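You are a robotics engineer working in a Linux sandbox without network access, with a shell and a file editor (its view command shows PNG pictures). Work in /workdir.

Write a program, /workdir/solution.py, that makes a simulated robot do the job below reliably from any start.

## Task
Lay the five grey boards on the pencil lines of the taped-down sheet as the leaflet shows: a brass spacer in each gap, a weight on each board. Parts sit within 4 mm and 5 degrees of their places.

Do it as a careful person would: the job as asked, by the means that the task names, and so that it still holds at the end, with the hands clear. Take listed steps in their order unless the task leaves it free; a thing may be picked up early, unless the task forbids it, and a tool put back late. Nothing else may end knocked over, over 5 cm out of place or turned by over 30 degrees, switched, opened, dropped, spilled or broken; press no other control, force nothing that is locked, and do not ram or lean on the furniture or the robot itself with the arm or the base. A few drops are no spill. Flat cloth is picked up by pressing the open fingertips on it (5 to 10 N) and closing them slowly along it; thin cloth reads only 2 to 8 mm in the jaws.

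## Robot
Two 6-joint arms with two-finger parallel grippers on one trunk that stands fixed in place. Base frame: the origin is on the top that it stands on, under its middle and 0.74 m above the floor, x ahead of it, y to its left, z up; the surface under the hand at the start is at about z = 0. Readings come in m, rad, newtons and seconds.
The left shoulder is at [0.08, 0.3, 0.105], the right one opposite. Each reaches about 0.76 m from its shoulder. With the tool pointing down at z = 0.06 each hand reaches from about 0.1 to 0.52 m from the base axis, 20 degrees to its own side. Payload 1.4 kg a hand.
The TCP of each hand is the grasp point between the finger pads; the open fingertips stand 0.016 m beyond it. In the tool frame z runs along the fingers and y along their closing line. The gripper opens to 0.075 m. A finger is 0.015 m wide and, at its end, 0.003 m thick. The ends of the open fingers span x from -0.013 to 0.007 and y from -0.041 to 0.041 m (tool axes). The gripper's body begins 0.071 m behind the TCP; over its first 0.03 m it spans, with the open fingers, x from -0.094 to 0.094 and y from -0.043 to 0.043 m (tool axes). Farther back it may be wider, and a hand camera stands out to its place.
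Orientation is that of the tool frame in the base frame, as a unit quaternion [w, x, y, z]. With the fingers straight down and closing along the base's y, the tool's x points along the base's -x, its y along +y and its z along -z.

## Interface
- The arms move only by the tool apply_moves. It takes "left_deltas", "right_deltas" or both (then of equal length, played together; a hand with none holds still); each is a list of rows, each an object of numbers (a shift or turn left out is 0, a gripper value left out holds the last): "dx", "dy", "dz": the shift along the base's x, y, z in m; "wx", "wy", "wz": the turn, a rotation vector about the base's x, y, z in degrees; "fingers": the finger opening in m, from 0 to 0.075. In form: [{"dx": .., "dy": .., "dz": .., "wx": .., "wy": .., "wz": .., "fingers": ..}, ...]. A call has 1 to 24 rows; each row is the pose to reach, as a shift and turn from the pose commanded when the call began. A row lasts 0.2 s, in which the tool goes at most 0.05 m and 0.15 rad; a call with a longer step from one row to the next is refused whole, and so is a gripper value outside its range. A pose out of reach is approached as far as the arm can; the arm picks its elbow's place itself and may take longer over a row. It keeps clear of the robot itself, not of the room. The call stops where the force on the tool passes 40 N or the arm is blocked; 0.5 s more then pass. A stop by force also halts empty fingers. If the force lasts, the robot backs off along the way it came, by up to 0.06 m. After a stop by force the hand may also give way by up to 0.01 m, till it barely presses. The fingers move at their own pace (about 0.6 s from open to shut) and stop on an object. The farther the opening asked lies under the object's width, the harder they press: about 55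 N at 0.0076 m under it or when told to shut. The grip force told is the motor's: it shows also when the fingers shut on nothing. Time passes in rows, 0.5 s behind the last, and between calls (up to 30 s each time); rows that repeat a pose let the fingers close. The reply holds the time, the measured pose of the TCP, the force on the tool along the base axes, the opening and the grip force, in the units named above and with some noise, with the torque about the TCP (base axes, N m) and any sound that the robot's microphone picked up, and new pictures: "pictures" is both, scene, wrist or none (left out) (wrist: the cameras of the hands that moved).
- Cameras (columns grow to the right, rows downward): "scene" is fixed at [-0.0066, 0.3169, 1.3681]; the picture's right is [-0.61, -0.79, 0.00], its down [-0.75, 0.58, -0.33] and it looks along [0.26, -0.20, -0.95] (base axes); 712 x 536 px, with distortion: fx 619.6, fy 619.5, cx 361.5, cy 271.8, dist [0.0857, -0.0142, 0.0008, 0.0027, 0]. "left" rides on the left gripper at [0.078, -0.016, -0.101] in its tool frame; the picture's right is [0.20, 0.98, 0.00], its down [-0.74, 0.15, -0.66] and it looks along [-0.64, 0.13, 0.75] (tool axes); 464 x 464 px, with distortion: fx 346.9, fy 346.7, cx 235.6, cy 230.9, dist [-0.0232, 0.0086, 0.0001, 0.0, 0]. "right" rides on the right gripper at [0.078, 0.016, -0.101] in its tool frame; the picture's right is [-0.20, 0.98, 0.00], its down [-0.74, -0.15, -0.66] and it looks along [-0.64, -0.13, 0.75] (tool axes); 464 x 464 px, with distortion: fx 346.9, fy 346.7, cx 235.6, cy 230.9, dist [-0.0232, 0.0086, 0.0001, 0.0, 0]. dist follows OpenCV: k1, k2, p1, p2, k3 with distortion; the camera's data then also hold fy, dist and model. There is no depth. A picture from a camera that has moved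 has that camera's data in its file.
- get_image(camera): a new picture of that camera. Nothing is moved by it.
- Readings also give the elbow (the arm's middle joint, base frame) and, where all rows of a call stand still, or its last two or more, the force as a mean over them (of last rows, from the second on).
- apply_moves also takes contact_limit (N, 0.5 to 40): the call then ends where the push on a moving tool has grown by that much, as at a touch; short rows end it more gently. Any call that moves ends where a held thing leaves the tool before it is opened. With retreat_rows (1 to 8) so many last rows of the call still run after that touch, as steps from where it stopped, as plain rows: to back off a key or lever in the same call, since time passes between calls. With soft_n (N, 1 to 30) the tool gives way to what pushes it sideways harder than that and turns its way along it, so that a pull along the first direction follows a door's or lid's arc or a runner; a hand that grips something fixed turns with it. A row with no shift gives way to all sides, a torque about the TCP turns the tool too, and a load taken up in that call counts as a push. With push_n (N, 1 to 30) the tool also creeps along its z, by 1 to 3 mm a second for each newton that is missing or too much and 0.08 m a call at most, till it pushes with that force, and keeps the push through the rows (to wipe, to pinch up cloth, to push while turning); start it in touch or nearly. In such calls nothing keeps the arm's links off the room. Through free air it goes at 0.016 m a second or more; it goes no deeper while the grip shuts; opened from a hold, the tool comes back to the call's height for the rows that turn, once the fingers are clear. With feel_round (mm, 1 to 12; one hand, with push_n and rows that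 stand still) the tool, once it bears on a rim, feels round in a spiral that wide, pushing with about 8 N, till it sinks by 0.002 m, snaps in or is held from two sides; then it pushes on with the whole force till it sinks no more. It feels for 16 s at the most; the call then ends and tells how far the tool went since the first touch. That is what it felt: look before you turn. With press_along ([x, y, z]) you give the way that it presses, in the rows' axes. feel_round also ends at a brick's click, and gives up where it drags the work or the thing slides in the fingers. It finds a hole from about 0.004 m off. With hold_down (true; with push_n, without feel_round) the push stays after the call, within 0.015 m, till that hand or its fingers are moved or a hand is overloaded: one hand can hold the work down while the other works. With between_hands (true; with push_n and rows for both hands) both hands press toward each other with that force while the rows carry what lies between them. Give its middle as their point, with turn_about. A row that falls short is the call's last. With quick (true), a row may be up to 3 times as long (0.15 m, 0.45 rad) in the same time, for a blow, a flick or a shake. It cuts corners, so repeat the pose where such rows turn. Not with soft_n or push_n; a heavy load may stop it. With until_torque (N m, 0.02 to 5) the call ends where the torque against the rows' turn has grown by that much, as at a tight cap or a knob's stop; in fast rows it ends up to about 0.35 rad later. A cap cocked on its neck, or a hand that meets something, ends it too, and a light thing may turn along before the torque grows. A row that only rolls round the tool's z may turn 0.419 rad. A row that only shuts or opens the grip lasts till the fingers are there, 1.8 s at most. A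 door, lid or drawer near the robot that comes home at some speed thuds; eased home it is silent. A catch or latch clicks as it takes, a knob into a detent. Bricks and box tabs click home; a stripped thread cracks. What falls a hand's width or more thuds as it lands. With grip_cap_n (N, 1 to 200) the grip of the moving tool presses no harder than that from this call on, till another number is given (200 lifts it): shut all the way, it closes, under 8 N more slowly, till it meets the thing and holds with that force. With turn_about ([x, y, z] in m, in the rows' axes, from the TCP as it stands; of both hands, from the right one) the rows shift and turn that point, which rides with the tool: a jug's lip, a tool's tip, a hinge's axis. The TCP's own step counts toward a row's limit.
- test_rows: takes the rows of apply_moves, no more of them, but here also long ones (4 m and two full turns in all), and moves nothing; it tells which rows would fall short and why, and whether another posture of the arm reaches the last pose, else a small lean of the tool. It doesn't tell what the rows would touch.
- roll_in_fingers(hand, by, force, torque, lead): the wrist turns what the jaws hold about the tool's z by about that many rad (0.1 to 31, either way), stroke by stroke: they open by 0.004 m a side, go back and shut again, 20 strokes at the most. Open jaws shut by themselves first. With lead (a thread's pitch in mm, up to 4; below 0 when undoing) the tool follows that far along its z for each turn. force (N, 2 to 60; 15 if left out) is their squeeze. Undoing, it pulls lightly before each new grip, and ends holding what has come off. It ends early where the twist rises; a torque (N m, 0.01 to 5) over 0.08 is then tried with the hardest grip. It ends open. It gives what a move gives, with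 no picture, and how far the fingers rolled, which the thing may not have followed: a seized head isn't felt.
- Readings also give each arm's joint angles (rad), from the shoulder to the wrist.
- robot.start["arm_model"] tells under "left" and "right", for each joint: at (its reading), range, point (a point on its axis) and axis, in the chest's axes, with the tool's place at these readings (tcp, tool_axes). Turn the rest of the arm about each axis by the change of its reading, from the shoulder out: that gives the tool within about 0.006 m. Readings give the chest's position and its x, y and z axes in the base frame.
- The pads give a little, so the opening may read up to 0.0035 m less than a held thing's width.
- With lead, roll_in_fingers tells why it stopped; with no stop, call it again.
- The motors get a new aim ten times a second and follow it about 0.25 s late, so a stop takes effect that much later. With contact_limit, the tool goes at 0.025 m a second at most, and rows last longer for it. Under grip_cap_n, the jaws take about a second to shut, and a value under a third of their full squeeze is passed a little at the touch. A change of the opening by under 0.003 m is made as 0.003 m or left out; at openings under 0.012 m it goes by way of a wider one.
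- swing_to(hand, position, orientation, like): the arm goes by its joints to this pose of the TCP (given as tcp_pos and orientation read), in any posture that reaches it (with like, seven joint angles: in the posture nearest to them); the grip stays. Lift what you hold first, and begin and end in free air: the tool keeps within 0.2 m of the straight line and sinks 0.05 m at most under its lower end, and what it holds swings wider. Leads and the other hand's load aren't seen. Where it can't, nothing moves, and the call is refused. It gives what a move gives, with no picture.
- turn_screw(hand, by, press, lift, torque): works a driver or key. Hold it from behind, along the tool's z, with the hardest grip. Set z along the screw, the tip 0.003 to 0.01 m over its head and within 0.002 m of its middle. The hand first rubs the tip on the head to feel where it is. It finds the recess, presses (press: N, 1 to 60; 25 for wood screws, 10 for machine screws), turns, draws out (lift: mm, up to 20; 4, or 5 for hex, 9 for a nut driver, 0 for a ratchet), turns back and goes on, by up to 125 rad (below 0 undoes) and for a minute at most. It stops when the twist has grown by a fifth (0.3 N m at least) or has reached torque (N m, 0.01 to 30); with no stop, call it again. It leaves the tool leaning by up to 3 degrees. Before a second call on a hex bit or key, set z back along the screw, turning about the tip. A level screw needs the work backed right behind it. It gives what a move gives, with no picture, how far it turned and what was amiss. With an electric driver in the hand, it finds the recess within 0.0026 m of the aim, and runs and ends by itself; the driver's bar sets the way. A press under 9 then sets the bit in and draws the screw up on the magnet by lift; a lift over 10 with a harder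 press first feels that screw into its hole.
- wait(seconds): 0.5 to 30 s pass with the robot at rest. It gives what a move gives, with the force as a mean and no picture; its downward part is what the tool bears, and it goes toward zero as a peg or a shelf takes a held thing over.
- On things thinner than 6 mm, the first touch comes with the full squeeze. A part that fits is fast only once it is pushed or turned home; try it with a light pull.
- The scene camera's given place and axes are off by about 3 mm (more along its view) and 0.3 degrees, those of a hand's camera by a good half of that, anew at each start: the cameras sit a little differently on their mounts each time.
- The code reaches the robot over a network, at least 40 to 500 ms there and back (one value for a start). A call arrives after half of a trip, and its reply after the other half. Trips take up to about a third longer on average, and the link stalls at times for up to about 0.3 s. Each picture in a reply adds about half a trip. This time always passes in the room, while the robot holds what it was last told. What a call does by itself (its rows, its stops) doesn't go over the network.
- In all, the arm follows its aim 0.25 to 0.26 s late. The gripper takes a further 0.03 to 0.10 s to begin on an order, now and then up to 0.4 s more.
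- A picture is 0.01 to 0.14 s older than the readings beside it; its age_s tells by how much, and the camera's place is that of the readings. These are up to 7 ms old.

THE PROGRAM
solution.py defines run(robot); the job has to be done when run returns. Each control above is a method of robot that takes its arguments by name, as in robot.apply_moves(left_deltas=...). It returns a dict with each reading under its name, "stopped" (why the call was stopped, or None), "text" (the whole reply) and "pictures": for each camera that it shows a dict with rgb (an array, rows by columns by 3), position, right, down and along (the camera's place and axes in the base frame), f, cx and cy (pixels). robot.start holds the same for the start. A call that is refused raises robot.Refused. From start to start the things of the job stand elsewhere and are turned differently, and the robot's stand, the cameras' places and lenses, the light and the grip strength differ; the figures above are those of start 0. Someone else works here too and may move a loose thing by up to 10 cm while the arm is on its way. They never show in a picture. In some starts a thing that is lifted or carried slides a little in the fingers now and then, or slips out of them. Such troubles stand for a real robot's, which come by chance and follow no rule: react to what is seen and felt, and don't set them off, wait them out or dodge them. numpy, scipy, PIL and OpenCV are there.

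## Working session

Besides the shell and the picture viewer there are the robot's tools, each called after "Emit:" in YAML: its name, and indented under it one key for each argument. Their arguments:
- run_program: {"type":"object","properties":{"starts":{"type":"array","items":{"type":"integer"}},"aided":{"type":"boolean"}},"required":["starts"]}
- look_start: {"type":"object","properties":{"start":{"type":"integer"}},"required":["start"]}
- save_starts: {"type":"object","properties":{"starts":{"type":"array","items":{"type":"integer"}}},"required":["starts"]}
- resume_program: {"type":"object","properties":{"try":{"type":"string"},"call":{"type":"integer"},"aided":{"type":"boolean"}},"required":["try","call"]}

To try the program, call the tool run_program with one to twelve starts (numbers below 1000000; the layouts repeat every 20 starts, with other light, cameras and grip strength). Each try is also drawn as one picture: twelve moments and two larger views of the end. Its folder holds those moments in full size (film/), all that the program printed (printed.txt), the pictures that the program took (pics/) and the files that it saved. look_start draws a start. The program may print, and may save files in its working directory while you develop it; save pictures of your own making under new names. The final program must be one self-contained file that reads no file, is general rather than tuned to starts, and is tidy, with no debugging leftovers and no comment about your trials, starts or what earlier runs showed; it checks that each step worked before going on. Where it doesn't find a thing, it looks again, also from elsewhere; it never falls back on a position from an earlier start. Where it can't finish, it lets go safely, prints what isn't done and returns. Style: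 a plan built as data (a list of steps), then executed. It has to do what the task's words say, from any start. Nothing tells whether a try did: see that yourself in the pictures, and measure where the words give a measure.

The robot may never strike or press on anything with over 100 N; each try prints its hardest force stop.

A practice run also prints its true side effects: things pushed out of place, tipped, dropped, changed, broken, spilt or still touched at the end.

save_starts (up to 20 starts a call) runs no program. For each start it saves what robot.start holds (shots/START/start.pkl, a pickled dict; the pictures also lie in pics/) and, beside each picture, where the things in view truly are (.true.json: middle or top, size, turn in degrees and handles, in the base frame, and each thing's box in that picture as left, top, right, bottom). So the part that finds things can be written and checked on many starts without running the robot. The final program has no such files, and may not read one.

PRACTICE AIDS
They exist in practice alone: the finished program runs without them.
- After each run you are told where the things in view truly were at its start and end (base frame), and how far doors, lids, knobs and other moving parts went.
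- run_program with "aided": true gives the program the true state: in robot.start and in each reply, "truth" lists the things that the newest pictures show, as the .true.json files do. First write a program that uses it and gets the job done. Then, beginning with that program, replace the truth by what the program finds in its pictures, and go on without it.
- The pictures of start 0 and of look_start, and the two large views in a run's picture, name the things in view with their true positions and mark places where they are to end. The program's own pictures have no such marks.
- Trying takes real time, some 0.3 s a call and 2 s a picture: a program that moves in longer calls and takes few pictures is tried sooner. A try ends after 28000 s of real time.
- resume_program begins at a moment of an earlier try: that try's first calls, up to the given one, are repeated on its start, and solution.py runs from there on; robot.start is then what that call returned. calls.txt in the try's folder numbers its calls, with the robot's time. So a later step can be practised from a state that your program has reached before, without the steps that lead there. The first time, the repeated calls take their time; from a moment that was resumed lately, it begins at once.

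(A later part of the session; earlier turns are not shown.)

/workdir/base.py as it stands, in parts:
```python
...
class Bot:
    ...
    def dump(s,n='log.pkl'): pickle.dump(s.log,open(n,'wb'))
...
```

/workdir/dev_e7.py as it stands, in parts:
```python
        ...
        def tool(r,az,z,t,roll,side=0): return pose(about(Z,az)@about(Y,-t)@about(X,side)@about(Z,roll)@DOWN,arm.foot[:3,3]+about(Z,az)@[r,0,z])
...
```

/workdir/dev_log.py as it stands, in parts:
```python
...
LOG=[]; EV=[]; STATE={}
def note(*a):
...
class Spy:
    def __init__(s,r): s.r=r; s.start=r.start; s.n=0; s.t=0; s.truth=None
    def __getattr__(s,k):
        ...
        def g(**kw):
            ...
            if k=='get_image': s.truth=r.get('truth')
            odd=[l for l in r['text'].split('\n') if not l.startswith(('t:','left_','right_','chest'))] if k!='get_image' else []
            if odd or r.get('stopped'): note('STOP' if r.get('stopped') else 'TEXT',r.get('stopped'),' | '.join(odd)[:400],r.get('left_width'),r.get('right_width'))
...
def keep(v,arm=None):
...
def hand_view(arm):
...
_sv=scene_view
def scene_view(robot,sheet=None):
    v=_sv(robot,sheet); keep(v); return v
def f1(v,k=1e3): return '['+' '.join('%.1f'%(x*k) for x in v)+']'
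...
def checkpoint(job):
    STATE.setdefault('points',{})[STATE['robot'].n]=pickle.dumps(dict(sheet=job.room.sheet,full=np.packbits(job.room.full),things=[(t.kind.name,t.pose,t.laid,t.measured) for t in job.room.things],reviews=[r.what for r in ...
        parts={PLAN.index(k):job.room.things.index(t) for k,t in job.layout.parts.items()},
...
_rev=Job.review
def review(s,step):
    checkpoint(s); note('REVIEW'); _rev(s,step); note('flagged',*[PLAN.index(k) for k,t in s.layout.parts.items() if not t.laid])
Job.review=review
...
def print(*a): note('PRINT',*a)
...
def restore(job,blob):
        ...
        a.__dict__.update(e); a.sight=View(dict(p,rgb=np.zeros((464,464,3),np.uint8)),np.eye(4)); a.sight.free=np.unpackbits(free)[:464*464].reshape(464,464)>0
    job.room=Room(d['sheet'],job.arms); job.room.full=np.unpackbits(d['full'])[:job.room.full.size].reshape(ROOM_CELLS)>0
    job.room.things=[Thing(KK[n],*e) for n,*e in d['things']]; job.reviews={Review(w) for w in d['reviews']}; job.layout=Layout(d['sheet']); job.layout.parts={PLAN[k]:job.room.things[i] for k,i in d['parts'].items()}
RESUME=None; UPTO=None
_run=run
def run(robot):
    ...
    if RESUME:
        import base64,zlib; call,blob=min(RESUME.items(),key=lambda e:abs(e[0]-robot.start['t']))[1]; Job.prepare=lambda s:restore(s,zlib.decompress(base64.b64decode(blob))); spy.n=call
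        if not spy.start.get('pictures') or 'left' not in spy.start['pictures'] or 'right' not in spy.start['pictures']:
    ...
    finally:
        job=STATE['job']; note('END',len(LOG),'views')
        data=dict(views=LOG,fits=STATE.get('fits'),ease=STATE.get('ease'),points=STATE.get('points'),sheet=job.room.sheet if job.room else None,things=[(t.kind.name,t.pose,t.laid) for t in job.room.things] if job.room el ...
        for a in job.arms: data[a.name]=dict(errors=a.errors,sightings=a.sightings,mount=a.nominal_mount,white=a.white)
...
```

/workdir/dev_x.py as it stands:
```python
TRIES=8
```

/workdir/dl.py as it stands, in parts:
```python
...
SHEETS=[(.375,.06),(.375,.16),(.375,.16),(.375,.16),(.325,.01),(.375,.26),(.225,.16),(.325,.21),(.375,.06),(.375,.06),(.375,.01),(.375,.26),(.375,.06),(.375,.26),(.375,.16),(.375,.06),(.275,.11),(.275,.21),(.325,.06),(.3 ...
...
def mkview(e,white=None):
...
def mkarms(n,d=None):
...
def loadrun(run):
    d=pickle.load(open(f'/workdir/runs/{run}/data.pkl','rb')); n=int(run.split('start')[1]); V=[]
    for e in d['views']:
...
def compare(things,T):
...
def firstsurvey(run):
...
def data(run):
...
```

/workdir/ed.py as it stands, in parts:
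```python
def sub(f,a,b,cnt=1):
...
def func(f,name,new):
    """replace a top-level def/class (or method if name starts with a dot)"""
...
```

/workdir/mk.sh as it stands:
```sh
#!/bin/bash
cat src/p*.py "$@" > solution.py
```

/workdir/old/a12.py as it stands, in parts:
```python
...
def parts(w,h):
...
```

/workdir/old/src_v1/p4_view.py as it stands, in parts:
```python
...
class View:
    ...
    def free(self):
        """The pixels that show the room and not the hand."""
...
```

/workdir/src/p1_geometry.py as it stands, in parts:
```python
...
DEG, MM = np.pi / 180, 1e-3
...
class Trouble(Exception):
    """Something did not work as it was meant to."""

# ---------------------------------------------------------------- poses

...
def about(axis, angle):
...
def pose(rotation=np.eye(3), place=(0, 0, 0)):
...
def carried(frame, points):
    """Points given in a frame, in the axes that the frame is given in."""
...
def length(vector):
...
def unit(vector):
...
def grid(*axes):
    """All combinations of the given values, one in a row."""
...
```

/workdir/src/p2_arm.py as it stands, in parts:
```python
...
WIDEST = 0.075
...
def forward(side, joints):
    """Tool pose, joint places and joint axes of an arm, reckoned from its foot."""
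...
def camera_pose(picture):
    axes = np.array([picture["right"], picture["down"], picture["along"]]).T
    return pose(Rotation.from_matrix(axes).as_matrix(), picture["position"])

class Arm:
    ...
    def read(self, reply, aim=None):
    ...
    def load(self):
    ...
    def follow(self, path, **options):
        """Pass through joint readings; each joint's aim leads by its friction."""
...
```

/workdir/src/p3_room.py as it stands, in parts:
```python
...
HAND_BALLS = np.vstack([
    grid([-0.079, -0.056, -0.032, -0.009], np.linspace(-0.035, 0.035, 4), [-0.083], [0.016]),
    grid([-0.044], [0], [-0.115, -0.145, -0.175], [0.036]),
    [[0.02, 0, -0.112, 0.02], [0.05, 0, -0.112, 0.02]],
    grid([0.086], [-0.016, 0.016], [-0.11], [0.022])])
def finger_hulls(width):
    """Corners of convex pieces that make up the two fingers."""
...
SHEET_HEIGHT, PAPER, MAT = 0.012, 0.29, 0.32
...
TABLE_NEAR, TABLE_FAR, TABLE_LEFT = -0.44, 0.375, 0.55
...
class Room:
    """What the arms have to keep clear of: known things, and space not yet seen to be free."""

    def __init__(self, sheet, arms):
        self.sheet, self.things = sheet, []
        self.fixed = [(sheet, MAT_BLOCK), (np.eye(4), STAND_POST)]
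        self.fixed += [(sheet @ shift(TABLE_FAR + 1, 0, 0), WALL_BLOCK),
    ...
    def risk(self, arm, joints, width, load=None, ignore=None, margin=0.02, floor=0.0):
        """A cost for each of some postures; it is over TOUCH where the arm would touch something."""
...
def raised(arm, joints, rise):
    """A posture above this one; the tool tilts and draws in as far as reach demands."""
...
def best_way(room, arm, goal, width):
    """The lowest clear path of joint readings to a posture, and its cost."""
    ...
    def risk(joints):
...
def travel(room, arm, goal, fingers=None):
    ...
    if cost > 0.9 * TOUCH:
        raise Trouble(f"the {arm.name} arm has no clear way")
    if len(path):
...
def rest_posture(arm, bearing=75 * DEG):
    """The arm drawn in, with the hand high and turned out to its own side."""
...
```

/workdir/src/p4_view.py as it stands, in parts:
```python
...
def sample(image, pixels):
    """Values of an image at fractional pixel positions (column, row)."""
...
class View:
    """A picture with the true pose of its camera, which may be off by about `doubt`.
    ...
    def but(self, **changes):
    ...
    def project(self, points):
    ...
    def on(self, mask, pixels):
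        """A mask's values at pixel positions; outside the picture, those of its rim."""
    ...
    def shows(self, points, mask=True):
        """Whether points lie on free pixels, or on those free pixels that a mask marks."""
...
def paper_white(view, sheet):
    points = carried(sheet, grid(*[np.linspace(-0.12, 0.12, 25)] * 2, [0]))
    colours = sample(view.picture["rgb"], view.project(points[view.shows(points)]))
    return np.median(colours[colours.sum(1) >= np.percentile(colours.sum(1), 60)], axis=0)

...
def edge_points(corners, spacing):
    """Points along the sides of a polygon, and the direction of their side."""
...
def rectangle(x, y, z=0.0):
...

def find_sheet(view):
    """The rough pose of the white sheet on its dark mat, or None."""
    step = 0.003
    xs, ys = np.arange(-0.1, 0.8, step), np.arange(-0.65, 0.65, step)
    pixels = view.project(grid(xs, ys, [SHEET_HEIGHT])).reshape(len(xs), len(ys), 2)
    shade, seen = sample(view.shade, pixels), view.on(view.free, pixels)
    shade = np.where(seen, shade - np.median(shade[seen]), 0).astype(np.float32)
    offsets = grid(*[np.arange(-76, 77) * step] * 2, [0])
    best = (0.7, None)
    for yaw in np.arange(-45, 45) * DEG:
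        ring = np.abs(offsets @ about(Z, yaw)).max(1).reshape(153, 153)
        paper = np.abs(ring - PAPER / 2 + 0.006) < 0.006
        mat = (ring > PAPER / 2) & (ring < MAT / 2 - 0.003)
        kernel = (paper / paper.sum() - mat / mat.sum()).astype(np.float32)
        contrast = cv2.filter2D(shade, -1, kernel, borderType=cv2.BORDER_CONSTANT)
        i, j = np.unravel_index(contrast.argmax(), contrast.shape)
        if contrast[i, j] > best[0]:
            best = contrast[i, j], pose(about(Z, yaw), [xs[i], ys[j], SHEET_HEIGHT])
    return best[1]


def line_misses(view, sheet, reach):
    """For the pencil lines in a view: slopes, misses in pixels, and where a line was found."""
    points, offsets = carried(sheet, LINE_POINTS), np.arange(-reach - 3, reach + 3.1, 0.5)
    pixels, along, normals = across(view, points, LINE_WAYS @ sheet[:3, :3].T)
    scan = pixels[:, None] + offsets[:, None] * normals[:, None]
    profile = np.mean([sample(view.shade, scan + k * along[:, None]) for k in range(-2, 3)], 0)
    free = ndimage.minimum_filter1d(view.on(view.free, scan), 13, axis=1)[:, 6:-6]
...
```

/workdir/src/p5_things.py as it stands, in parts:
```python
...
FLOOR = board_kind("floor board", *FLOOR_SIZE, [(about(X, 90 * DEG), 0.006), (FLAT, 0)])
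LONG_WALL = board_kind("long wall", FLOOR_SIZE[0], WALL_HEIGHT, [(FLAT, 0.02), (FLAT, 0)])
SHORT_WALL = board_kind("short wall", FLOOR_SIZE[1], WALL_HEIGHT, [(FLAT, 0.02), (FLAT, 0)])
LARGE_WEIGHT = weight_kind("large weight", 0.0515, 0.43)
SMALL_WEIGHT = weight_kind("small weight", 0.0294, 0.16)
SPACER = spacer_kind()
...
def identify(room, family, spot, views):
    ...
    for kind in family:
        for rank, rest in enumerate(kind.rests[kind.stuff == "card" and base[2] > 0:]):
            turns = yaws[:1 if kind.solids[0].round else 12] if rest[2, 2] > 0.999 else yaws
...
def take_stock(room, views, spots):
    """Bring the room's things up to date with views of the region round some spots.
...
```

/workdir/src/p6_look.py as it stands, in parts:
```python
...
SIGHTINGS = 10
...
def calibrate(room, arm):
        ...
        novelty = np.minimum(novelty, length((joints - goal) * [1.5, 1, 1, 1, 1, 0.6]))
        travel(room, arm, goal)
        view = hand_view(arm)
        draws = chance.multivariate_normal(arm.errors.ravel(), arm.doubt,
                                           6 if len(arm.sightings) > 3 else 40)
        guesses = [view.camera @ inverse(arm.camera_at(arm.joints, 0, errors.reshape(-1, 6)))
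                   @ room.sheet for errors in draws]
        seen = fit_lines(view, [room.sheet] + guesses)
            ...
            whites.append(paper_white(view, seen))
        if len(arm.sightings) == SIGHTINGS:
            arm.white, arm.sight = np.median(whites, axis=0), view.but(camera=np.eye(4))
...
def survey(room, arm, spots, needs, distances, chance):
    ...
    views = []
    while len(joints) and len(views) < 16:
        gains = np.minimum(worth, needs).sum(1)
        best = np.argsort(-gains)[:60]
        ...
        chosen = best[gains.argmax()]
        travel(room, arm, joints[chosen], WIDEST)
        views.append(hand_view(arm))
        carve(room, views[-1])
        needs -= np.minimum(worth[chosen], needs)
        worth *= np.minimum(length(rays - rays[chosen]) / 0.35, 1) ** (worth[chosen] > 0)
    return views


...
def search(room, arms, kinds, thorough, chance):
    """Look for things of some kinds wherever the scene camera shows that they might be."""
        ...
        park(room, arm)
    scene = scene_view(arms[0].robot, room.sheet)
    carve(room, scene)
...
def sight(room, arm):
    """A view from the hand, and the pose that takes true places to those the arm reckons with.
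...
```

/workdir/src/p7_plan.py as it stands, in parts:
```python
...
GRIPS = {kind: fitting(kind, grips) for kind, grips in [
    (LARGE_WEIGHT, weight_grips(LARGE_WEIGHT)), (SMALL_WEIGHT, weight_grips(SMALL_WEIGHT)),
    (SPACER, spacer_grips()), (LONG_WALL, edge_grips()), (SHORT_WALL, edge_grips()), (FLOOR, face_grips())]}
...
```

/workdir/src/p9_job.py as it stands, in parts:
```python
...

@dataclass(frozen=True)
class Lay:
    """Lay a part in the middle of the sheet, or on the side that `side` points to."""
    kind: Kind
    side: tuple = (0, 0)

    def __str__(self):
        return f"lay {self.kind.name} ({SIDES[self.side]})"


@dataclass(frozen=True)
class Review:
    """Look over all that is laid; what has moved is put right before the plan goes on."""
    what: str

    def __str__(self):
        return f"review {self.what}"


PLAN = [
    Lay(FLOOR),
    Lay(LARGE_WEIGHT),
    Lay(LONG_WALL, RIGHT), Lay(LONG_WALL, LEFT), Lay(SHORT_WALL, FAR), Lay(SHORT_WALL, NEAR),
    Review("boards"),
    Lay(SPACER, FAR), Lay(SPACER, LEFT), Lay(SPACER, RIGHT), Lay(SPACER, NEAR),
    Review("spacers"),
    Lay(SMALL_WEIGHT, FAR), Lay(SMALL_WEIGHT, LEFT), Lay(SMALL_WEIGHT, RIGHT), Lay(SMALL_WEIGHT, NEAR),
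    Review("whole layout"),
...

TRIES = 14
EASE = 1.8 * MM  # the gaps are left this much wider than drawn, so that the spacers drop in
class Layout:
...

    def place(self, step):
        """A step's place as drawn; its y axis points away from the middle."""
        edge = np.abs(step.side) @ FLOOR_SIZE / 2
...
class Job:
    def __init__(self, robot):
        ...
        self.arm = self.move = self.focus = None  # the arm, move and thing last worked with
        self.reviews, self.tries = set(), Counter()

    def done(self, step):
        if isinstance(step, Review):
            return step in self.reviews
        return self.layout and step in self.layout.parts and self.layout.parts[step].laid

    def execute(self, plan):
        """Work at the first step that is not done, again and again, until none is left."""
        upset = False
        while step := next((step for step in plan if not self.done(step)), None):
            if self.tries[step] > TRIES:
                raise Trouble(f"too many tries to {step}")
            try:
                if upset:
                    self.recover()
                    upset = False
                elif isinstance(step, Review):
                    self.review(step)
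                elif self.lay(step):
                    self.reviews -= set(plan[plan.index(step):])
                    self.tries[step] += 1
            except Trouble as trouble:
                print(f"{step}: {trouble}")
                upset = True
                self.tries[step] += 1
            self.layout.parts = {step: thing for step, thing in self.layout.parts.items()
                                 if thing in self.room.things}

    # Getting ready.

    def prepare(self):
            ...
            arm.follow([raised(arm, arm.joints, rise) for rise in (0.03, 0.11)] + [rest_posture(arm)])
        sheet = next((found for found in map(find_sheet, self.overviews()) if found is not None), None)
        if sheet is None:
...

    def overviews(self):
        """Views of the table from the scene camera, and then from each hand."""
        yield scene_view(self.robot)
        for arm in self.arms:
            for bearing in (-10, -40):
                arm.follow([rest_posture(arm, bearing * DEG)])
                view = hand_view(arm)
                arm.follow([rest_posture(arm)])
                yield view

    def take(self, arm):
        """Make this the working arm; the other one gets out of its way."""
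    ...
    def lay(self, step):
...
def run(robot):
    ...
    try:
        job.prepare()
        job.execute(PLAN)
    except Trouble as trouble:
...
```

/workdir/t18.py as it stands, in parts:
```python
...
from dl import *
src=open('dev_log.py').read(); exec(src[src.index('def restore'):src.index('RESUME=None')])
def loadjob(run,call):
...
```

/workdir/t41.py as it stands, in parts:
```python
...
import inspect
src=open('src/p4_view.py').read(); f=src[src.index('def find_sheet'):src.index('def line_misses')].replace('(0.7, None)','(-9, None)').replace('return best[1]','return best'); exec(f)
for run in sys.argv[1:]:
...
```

View /workdir/v/a.png

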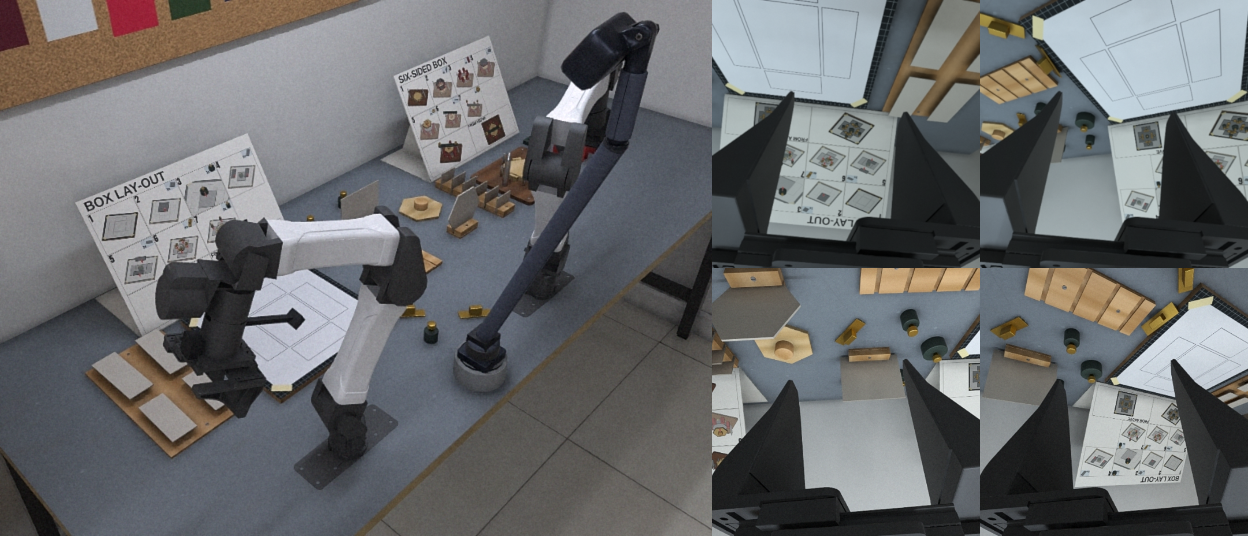

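```bash
cd /workdir && cat > e4.py <<'EOF'
from ed import *
sub('p5','kind.rests[kind.stuff == "card" and base[2] > 0:]','kind.rests[1:] if kind.stuff == "card" and base[2] else kind.rests')
sub('p1','# ---------------------------------------------------------------- poses','''class NoWay(Trouble):
    """A move was not begun, as it would touch something."""


# ---------------------------------------------------------------- poses''')
sub('p3','raise Trouble(f"the {arm.name} arm has no clear way")','raise NoWay(f"the {arm.name} arm has no clear way")')
func('p4','scene_view','''
def arm_hulls(arm):
    """Rough hulls round the links and the hand of an arm."""
    places = carried(arm.foot, forward(arm.side, arm.joints)[1][1:5])
    places = np.vstack([arm.foot[:3, 3], places])
    ball = 0.052 * unit(grid(*[(-1, 0, 1)] * 3))
    hand = grid([-0.09, 0.1], [-0.05, 0.05], [-0.16, 0.016])
    return [np.vstack([a + ball, b + ball]) for a, b in zip(places, places[1:])] + [carried(arm.tool, hand)]


def scene_view(arms, sheet=None):
    picture = arms[0].robot.get_image(camera="scene")["pictures"]["scene"]
    hulls = [hull for arm in arms for hull in arm_hulls(arm)]
    view = View(picture, camera_pose(picture), None, hulls)
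    return view if sheet is None else View(picture, view.camera, paper_white(view, sheet), hulls, 5 * MM)
''')
sub('p4','''    colours = sample(view.picture["rgb"], view.project(points[view.shows(points)]))
''','''    shown = view.shows(points)
    colours = sample(view.picture["rgb"], view.project(points[shown] if shown.any() else points))
''')
func('p4','find_sheet','''
def find_sheet(view):
    """The rough pose of the white sheet on its dark mat, or None."""
    step = 0.003
    xs, ys = np.arange(-0.1, 0.8, step), np.arange(-0.65, 0.65, step)
    pixels = view.project(grid(xs, ys, [SHEET_HEIGHT])).reshape(len(xs), len(ys), 2)
    seen = view.on(view.free, pixels).astype(np.float32)
    layers = np.dstack([sample(view.shade, pixels) * seen, seen])
    offsets = grid(*[np.arange(-76, 77) * step] * 2, [0])

    def under(band):
        """The mean shade under a band round each spot, and the share of the band that is seen."""
        sums = cv2.filter2D(layers, -1, (band / band.sum()).astype(np.float32),
                            borderType=cv2.BORDER_CONSTANT)
        return sums[..., 0] / np.maximum(sums[..., 1], 0.01), sums[..., 1]

    best = (0.55, None)
    for yaw in np.arange(-45, 45) * DEG:
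        ring = np.abs(offsets @ about(Z, yaw)).max(1).reshape(153, 153)
        paper, share = under(np.abs(ring - PAPER / 2 + 0.006) < 0.006)
        mat, _ = under((ring > PAPER / 2) & (ring < MAT / 2 - 0.003))
        score = (paper - mat) * np.sqrt(share.clip(0)) * (share > 0.35)
        i, j = np.unravel_index(score.argmax(), score.shape)
        if score[i, j] > best[0]:
            best = score[i, j], pose(about(Z, yaw), [xs[i], ys[j], SHEET_HEIGHT])
    return best[1]
''')
sub('p6','scene_view(arms[0].robot, room.sheet)','scene_view(arms, room.sheet)')
sub('p6','''        travel(room, arm, goal)
        view = hand_view(arm)
''','''        try:
            travel(room, arm, goal)
        except NoWay:
            continue
        view = hand_view(arm)
''')
sub('p6','''    while len(joints) and len(views) < 16:
''','''    for _ in range(18 * bool(len(joints))):
''')
sub('p6','''        travel(room, arm, joints[chosen], WIDEST)
        views.append(hand_view(arm))
''','''        try:
            travel(room, arm, joints[chosen], WIDEST)
        except NoWay:
            worth[length(joints - joints[chosen]) < 0.3] = 0
            continue
        views.append(hand_view(arm))
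''')
# ---- plan with looks as steps
s=open('/workdir/src/p9_job.py').read()
a=s.index('@dataclass(frozen=True)\nclass Review'); b=s.index('TRIES = 14')
s=s[:a]+'''@dataclass(frozen=True)
class Look:
    """A step that moves no part; `way` names the method of Job that does it."""
    way: str
    what: str

    def __str__(self):
        return f"{self.way} {self.what}"


PLAN = [
    Look("find", "the sheet"),
    Look("calibrate", "the arms"),
    Look("survey", "the table"),
    Lay(FLOOR),
    Lay(LARGE_WEIGHT),
    Lay(LONG_WALL, RIGHT), Lay(LONG_WALL, LEFT),
    Lay(SHORT_WALL, FAR), Lay(SHORT_WALL, NEAR),
    Look("review", "the boards"),
    Lay(SPACER, FAR), Lay(SPACER, LEFT), Lay(SPACER, RIGHT), Lay(SPACER, NEAR),
    Look("review", "the spacers"),
    Lay(SMALL_WEIGHT, FAR), Lay(SMALL_WEIGHT, LEFT),
    Lay(SMALL_WEIGHT, RIGHT), Lay(SMALL_WEIGHT, NEAR),
    Look("review", "the whole layout"),
]

'''+s[b:]
open('/workdir/src/p9_job.py','w').write(s)
sub('p9','self.reviews, self.tries','self.looks, self.tries')
sub('p9','''        if isinstance(step, Review):
            return step in self.reviews
''','''        if isinstance(step, Look):
            return step in self.looks
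''')
func('p9','.execute','''
    def execute(self, plan):
        """Work at the first step that is not done, again and again, until none is left."""
        upset = False
        while step := next((step for step in plan if not self.done(step)), None):
            if self.tries[step] > TRIES:
                raise Trouble(f"too many tries to {step}")
            try:
                if upset:
                    self.recover()
                    upset = False
                elif isinstance(step, Look):
                    getattr(self, step.way)()
                    self.looks.add(step)
                elif self.lay(step):
                    self.looks -= set(plan[plan.index(step):])
                    self.tries[step] += 1
            except Trouble as trouble:
                print(f"{step}: {trouble}")
                upset = True
                self.tries[step] += 1
            if self.layout:
                self.layout.keep_only(self.room.things)
''')
sub('p9','''    def place(self, step):
''','''    def keep_only(self, things):
        self.parts = {step: thing for step, thing in self.parts.items() if thing in things}

    def place(self, step):
''')
func('p9','.prepare','''
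    def find(self):
        """Draw both arms in, and find the sheet."""
        for arm in self.arms:
            rises = [raised(arm, arm.joints, rise) for rise in (0.03, 0.11) if arm.tool[2, 3] < 0.2]
            arm.follow([*rises, rest_posture(arm)])
        for view in self.overviews():
            if (sheet := find_sheet(view)) is not None:
                self.room, self.layout = Room(sheet, self.arms), Layout(sheet)
                return
        raise Trouble("the sheet was not found")

    def calibrate(self):
        for arm in self.arms:
            if not arm.sight:
                calibrate(self.room, self.take(arm))

    def survey(self):
        search(self.room, self.arms, GRIPS, True, self.chance)
''')
sub('p9','yield scene_view(self.robot)','yield scene_view(self.arms)')
sub('p9','for bearing in (-10, -40):','for bearing in (-40, -10, -65):')
func('p9','.review','''
    def review(self):
        """Look over all that is laid; what seems to have moved is no longer done."""
        self.look_about(self.room.sheet[:3, 3], 0.11)
''')
sub('p9','        job.prepare()\n','')
sub('p6','if len(arm.sightings) == SIGHTINGS:','if len(arm.sightings) >= SIGHTINGS and whites:')
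s=open('dev_log.py').read()
s=s.replace("def scene_view(robot,sheet=None):\n    v=_sv(robot,sheet)","def scene_view(arms,sheet=None):\n    v=_sv(arms,sheet)")
s=s.replace("('t:','left_','right_','chest')","('t:','left_','right_','chest','left joints allow','right joints allow')")
s=s.replace("reviews=[r.what for r in job.reviews]","looks=[PLAN.index(r) for r in job.looks]").replace("job.reviews={Review(w) for w in d['reviews']}","job.looks={PLAN[w] for w in d['looks']}")
s=s.replace("def review(s,step):\n    checkpoint(s); note('REVIEW'); _rev(s,step)","def review(s):\n    checkpoint(s); note('REVIEW'); _rev(s)")
s=s.replace("Job.prepare=lambda s:restore(s,zlib.decompress(base64.b64decode(blob)));","_ex=Job.execute; Job.execute=lambda s,plan:(restore(s,zlib.decompress(base64.b64decode(blob))),_ex(s,plan));")
s=s.replace("RESUME=None;","""_tr=travel
def travel(room,arm,goal,fingers=None):
    try: _tr(room,arm,goal,fingers)
    except NoWay:
        note('NOWAY',arm.name,f1(arm.joints,1/DEG),f1(goal,1/DEG)); STATE.setdefault('noway',[]).append(dict(name=arm.name,joints=arm.joints,goal=goal,full=np.packbits(room.full),things=[(t.kind.name,t.pose,t.laid) for t in room.things],held=arm.held if arm.holding else None)); raise
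RESUME=None;""").replace("data=dict(views=LOG,","data=dict(views=LOG,noway=STATE.get('noway'),")
open('dev_log.py','w').write(s)
EOF
python e4.py && cat > t42.py <<'EOF'
# offline: sheet finding with masked arms
from dl import *
src=open('src/p4_view.py').read(); f=src[src.index('def find_sheet'):src.index('def line_misses')].replace('(0.55, None)','(-9, None)').replace('return best[1]','return best'); exec(f)
for run in sys.argv[1:]:
    d=data(run); out=[]; arms=mkarms(int(run.split('start')[1]))
    for a in arms: a.note(a.foot@forward(a.side,rest_posture(a))[0])
    for e in d['views'][:1 if d['sheet'] is not None else 5]:
        if e['name']=='scene': e['hand']=[h for a in arms for h in arm_hulls(a)]
        v=mkview(e); t=time.time(); c,p=find_sheet(v); out.append('%s %.2f %s %.0f'%(e['name'][0],c,(p[:2,3]*1e3).round(),np.arctan2(p[1,0],p[0,0])/DEG))
        if e['name']=='scene' and d['sheet'] is None: cv2.imwrite('v/a.png',(v.picture['rgb']*(.5+.5*v.free[...,None]))[...,::-1])
    print(run,out,'%.1fs'%(time.time()-t))
EOF
python t42.py 018_start102 018_start104 018_start106 018_start116 018_start118
cat > t43.py <<'EOF'
# offline replay of the first survey
from dl import *
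import dl
run=sys.argv[1]; d=data(run); n=int(run.split('start')[1]); E=d['views']; arms=mkarms(n,d)
i0=max(i for i,e in enumerate(E) if e['tag']=='calibrate')+1; idx=[i0]
for a in arms:
    a.note(a.foot@forward(a.side,rest_posture(a))[0]); a.sight=mkview([e for e in E[:i0] if e['name']==a.name][-1]); a.sight.free; a.sight=a.sight.but(camera=np.eye(4))
room=Room(d['sheet'],arms)
def sv(arms,sheet):
    v=mkview(E[i0]); v=mkview(E[i0],paper_white(v,sheet)); v.doubt=.005; return v
def hv(arm):
    idx[0]+=1; e=E[idx[0]]; print(idx[0],'%.2f'%np.abs(e['joints']-arm.joints).max(),end='; '); arm.joints=e['joints']; return mkview(e)
def tr(room,arm,goal,f=None):
    c,p=best_way(room,arm,goal,.075)
    if c>900 or idx[0]==len(E)-1:
        print('\ncost',c,arm.joints/DEG,goal/DEG,p/DEG,room.risk(arm,np.array([arm.joints,goal]),.075)); pickle.dump((room.full,arm.joints,goal),open('/tmp/nw.pkl','wb')); sys.exit()
    arm.joints=goal
dl.scene_view=sv; dl.hand_view=hv; dl.travel=tr
search(room,arms,GRIPS,True,np.random.default_rng(0))
EOF
python t43.py 018_start104
```

```text
018_start102 ['s 0.29 [410. 367.] 0', 'l 0.70 [413. 151.] -3', 'l 0.50 [416. 115.] -2', 'r 0.24 [560. 124.] -43', 'r 0.82 [380. 160.] -2'] 8.8s
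018_start104 ['s 1.20 [323.  13.] 0'] 9.8s
018_start106 ['s 0.90 [230. 163.] 0'] 10.3s
018_start116 ['s 0.99 [281. 106.] 0'] 7.5s
018_start118 ['s 1.21 [332.  64.] 0'] 7.6s
22 0.00; 23 0.01; 24 0.02; 25 0.01; 26 0.03; 27 0.01; 28 0.01; 29 0.02; 30 0.00; 31 0.01; 32 0.01; 33 0.02; 34 0.01; 35 0.02; 36 0.01; 37 0.01; 38 0.01; 39 0.01; 
cost 1135.2028664950906 [-13.09  29.98  65.47  62.92  59.21 -55.64] [133.31 -21.7  118.84  62.24 123.48  60.79] [[-14.2   22.97  40.19  70.94  55.85 -54.79]
 [-20.   -23.24  98.9   79.34  90.     0.  ]
 [138.91 -25.44  84.    79.25 132.8   62.92]
 [133.31 -21.7  118.84  62.24 123.48  60.79]] [0. 0.][ WARN:0@11.829] global loadsave.cpp:1063 imwrite_ Unsupported depth image for selected encoder is fallbacked to CV_8U.
```

View /workdir/v/a.png

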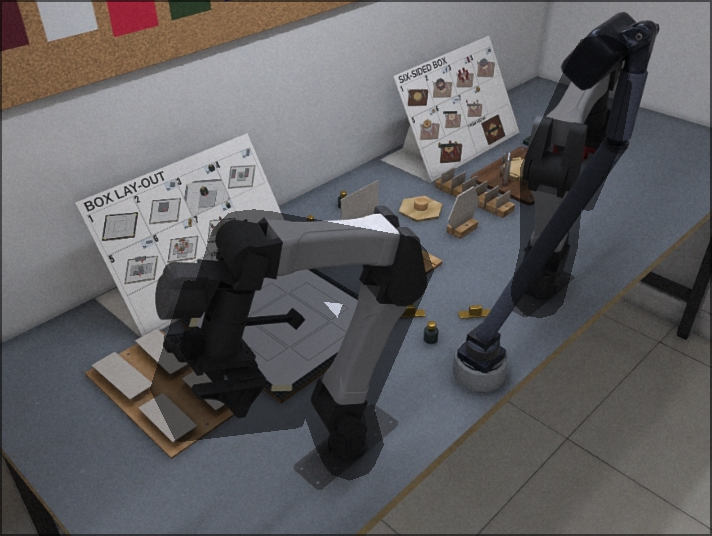

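```bash
cd /workdir && python - <<'EOF'
import sys; sys.path.insert(0,'/workdir')
from ed import *
func('p4','arm_hulls','''
def arm_hulls(arm):
    """Rough hulls round the links and the hand of an arm."""
    places = np.vstack([0 * X, forward(arm.side, arm.joints)[1][1:5]]) + arm.foot[:3, 3]
    ball = 0.042 * unit(grid(*[(-1, 0, 1)] * 3))
    hand = carried(arm.tool, HAND_BALLS[:, :3])[:, None] + 0.5 * ball
    return [*(np.vstack([a + ball, b + ball]) for a, b in zip(places, places[1:])),
            np.vstack(hand), *(carried(arm.tool, hull) for hull in finger_hulls(arm.width))]
''')
EOF
cat > t44.py <<'EOF'
from dl import *
C={}
for f in glob.glob('runs/*/pics/000_scene.json')+glob.glob('shots/*/pics/*scene.json'):
    n=int(f.split('start')[1].split('/')[0]) if 'runs' in f else int(f.split('/')[1]); C[n]=json.load(open(f))
print(len(C),list(C[0].keys()))
arms=mkarms(0); ring=edge_points(rectangle(.3,.3),.01)[0]; B=(75,120,40,0,-40,-75)
for n,j in sorted(C.items()):
    j=j.get('camera',j); p=dict(j,rgb=np.zeros((536,712,3),np.uint8)); row=[]
    for b in B:
        arms[0].note(arms[0].foot@forward(1,rest_posture(arms[0],b*DEG))[0]); arms[1].note(arms[1].foot@forward(-1,rest_posture(arms[1]))[0])
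        v=View(p,camera_pose(p),None,[h for a in arms for h in arm_hulls(a)])
        row.append([v.shows(ring+[*SHEETS[k],.012]).mean() for k in range(20)])
    row=np.array(row)
    if row[0].min()<.8: print(n,np.round(j['position'],2),'own',row[:,n%20].round(1),'min75 %.2f'%row[0].min(),'best %.2f'%row.max(0).min())
EOF
python t44.py
```

```text
37 ['position', 'right', 'down', 'along', 'f', 'cx', 'cy', 'fy', 'dist', 'model', 'age_s']
0 [-0.01  0.32  1.37] own [1.  1.  1.  0.9 0.8 0.9] min75 0.78 best 0.83
1 [0.08 0.41 1.06] own [1.  1.  0.9 0.7 0.7 1. ] min75 0.75 best 0.78
2 [-0.5   0.86  1.03] own [0.1 0.5 0.2 0.4 0.6 0.7] min75 0.01 best 0.60
3 [-0.68  1.52  1.49] own [0.5 0.8 0.6 0.7 0.8 0.8] min75 0.06 best 0.63
4 [-0.17  0.45  0.82] own [0.7 0.8 0.6 0.6 0.5 0.3] min75 0.23 best 0.57
8 [-0.48 -0.97  1.37] own [0.6 0.6 0.6 0.6 0.6 0.6] min75 0.57 best 0.57
11 [-0.05  0.6   0.95] own [0.7 1.  0.4 0.6 0.9 1. ] min75 0.45 best 0.59
12 [-0.36 -1.06  1.28] own [0.6 0.6 0.6 0.6 0.6 0.6] min75 0.51 best 0.51
17 [0.02 0.39 1.08] own [0.8 0.8 0.7 0.6 0.6 0.7] min75 0.71 best 0.78
24 [-0.8  -1.29  1.59] own [0.4 0.4 0.4 0.4 0.4 0.4] min75 0.41 best 0.41
79 [-0.05  0.9   1.24] own [0.7 1.  0.6 0.7 1.  1. ] min75 0.52 best 0.63
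102 [-0.52  0.88  1.  ] own [0.1 0.4 0.2 0.4 0.6 0.7] min75 0.03 best 0.60
106 [-0.22  0.32  1.39] own [0.7 0.8 0.7 0.6 0.6 0.6] min75 0.68 best 0.78
117 [-0.26 -0.37  0.8 ] own [1.  1.  1.  0.9 0.8 0.7] min75 0.74 best 0.74
```

```bash
cd /workdir && cat > e5.py <<'EOF'
from ed import *
func('p4','scene_view','''
def scene_view(arms, white=None):
    picture = arms[0].robot.get_image(camera="scene")["pictures"]["scene"]
    hulls = [hull for arm in arms for hull in arm_hulls(arm)]
    return View(picture, camera_pose(picture), white, hulls, 5 * MM)
''')
sub('p6','scene_view(arms, room.sheet)','scene_view(arms, room.white)')
sub('p3','''    def __init__(self, sheet, arms):
        self.sheet, self.things = sheet, []
''','''    def __init__(self, sheet, arms, white=None):
        self.sheet, self.things = sheet, []
        self.white = white  # the paper's colour in the scene camera's pictures
''')
func('p9','.find','''
    def find(self):
        """Draw both arms in, and find the sheet."""
        for arm in self.arms:
            rises = [raised(arm, arm.joints, rise) for rise in (0.03, 0.11) if arm.tool[2, 3] < 0.2]
            arm.follow([*rises, rest_posture(arm)])
        for scene, view in self.overviews():
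            if (sheet := find_sheet(view)) is not None:
                self.room = Room(sheet, self.arms, paper_white(scene, sheet))
                self.layout = Layout(sheet)
                return
        raise Trouble("the sheet was not found")
''')
func('p9','.overviews','''
    def overviews(self):
        """Scene views with the arms here and there, each with a view to seek the sheet in."""
        yield (scene_view(self.arms),) * 2
        for by_hand, arm, bearing in itertools.product((False, True), self.arms, (-40, -65)):
            arm.follow([rest_posture(arm, bearing * DEG)])
            scene = scene_view(self.arms)
            view = hand_view(arm) if by_hand else scene
            arm.follow([rest_posture(arm)])
            yield scene, view
''')
s=open('dev_log.py').read()
s=s.replace("def scene_view(arms,sheet=None):\n    v=_sv(arms,sheet); keep(v)","def scene_view(arms,white=None):\n    v=_sv(arms,white); keep(v); LOG[-1]['white']=white")
s=s.replace("dict(sheet=job.room.sheet,full=","dict(sheet=job.room.sheet,white=job.room.white,full=").replace("Room(d['sheet'],job.arms)","Room(d['sheet'],job.arms,d['white'])")
open('dev_log.py','w').write(s)
EOF
python e5.py && sed -i "s/'\/workdir\/runs\/{run}\/data.pkl'/'\/workdir\/runs\/{run}\/data.pkl'/" dl.py && ./mk.sh dev_log.py dev_x.py && python -c "import solution" && cat > t45.py <<'EOF'
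# offline first-survey detection
from dl import *
for run in sys.argv[1:]:
    d,sc,V,T=firstsurvey(run); n=int(run.split('start')[1]); arms=mkarms(n,d); room=Room(d['sheet'],arms); t=time.time()
    spots=carried(room.sheet,grid(np.arange(TABLE_NEAR+.02,TABLE_FAR-.01,.03),np.arange(TABLE_LEFT-.04,-.75,-.03),[-SHEET_HEIGHT])); spots=spots[spots[:,1]>-.62]
    take_stock(room,V,spots); print(run,len(V),len(room.things),'%.0fs'%(time.time()-t),compare(room.things,T))
EOF
python t45.py 018_start105 018_start106 018_start107 018_start108 018_start109 > /tmp/a.txt & python t45.py 018_start111 018_start113 018_start116 018_start117 018_start118; wait; cat /tmp/a.txt
```

```text
018_start111 29 14 48s MISS large iron weight [0.482, 0.033, 0.022]
018_start113 30 14 56s 
018_start116 26 15 42s EXTRA short wall [ 11. 688.  21.]
018_start117 19 14 40s 
018_start118 27 14 37s 
018_start105 26 14 39s 
018_start106 22 14 37s 
018_start107 22 14 42s 
018_start108 25 14 44s 
018_start109 24 13 40s MISS small iron weight [0.148, -0.132, 0.022]
```

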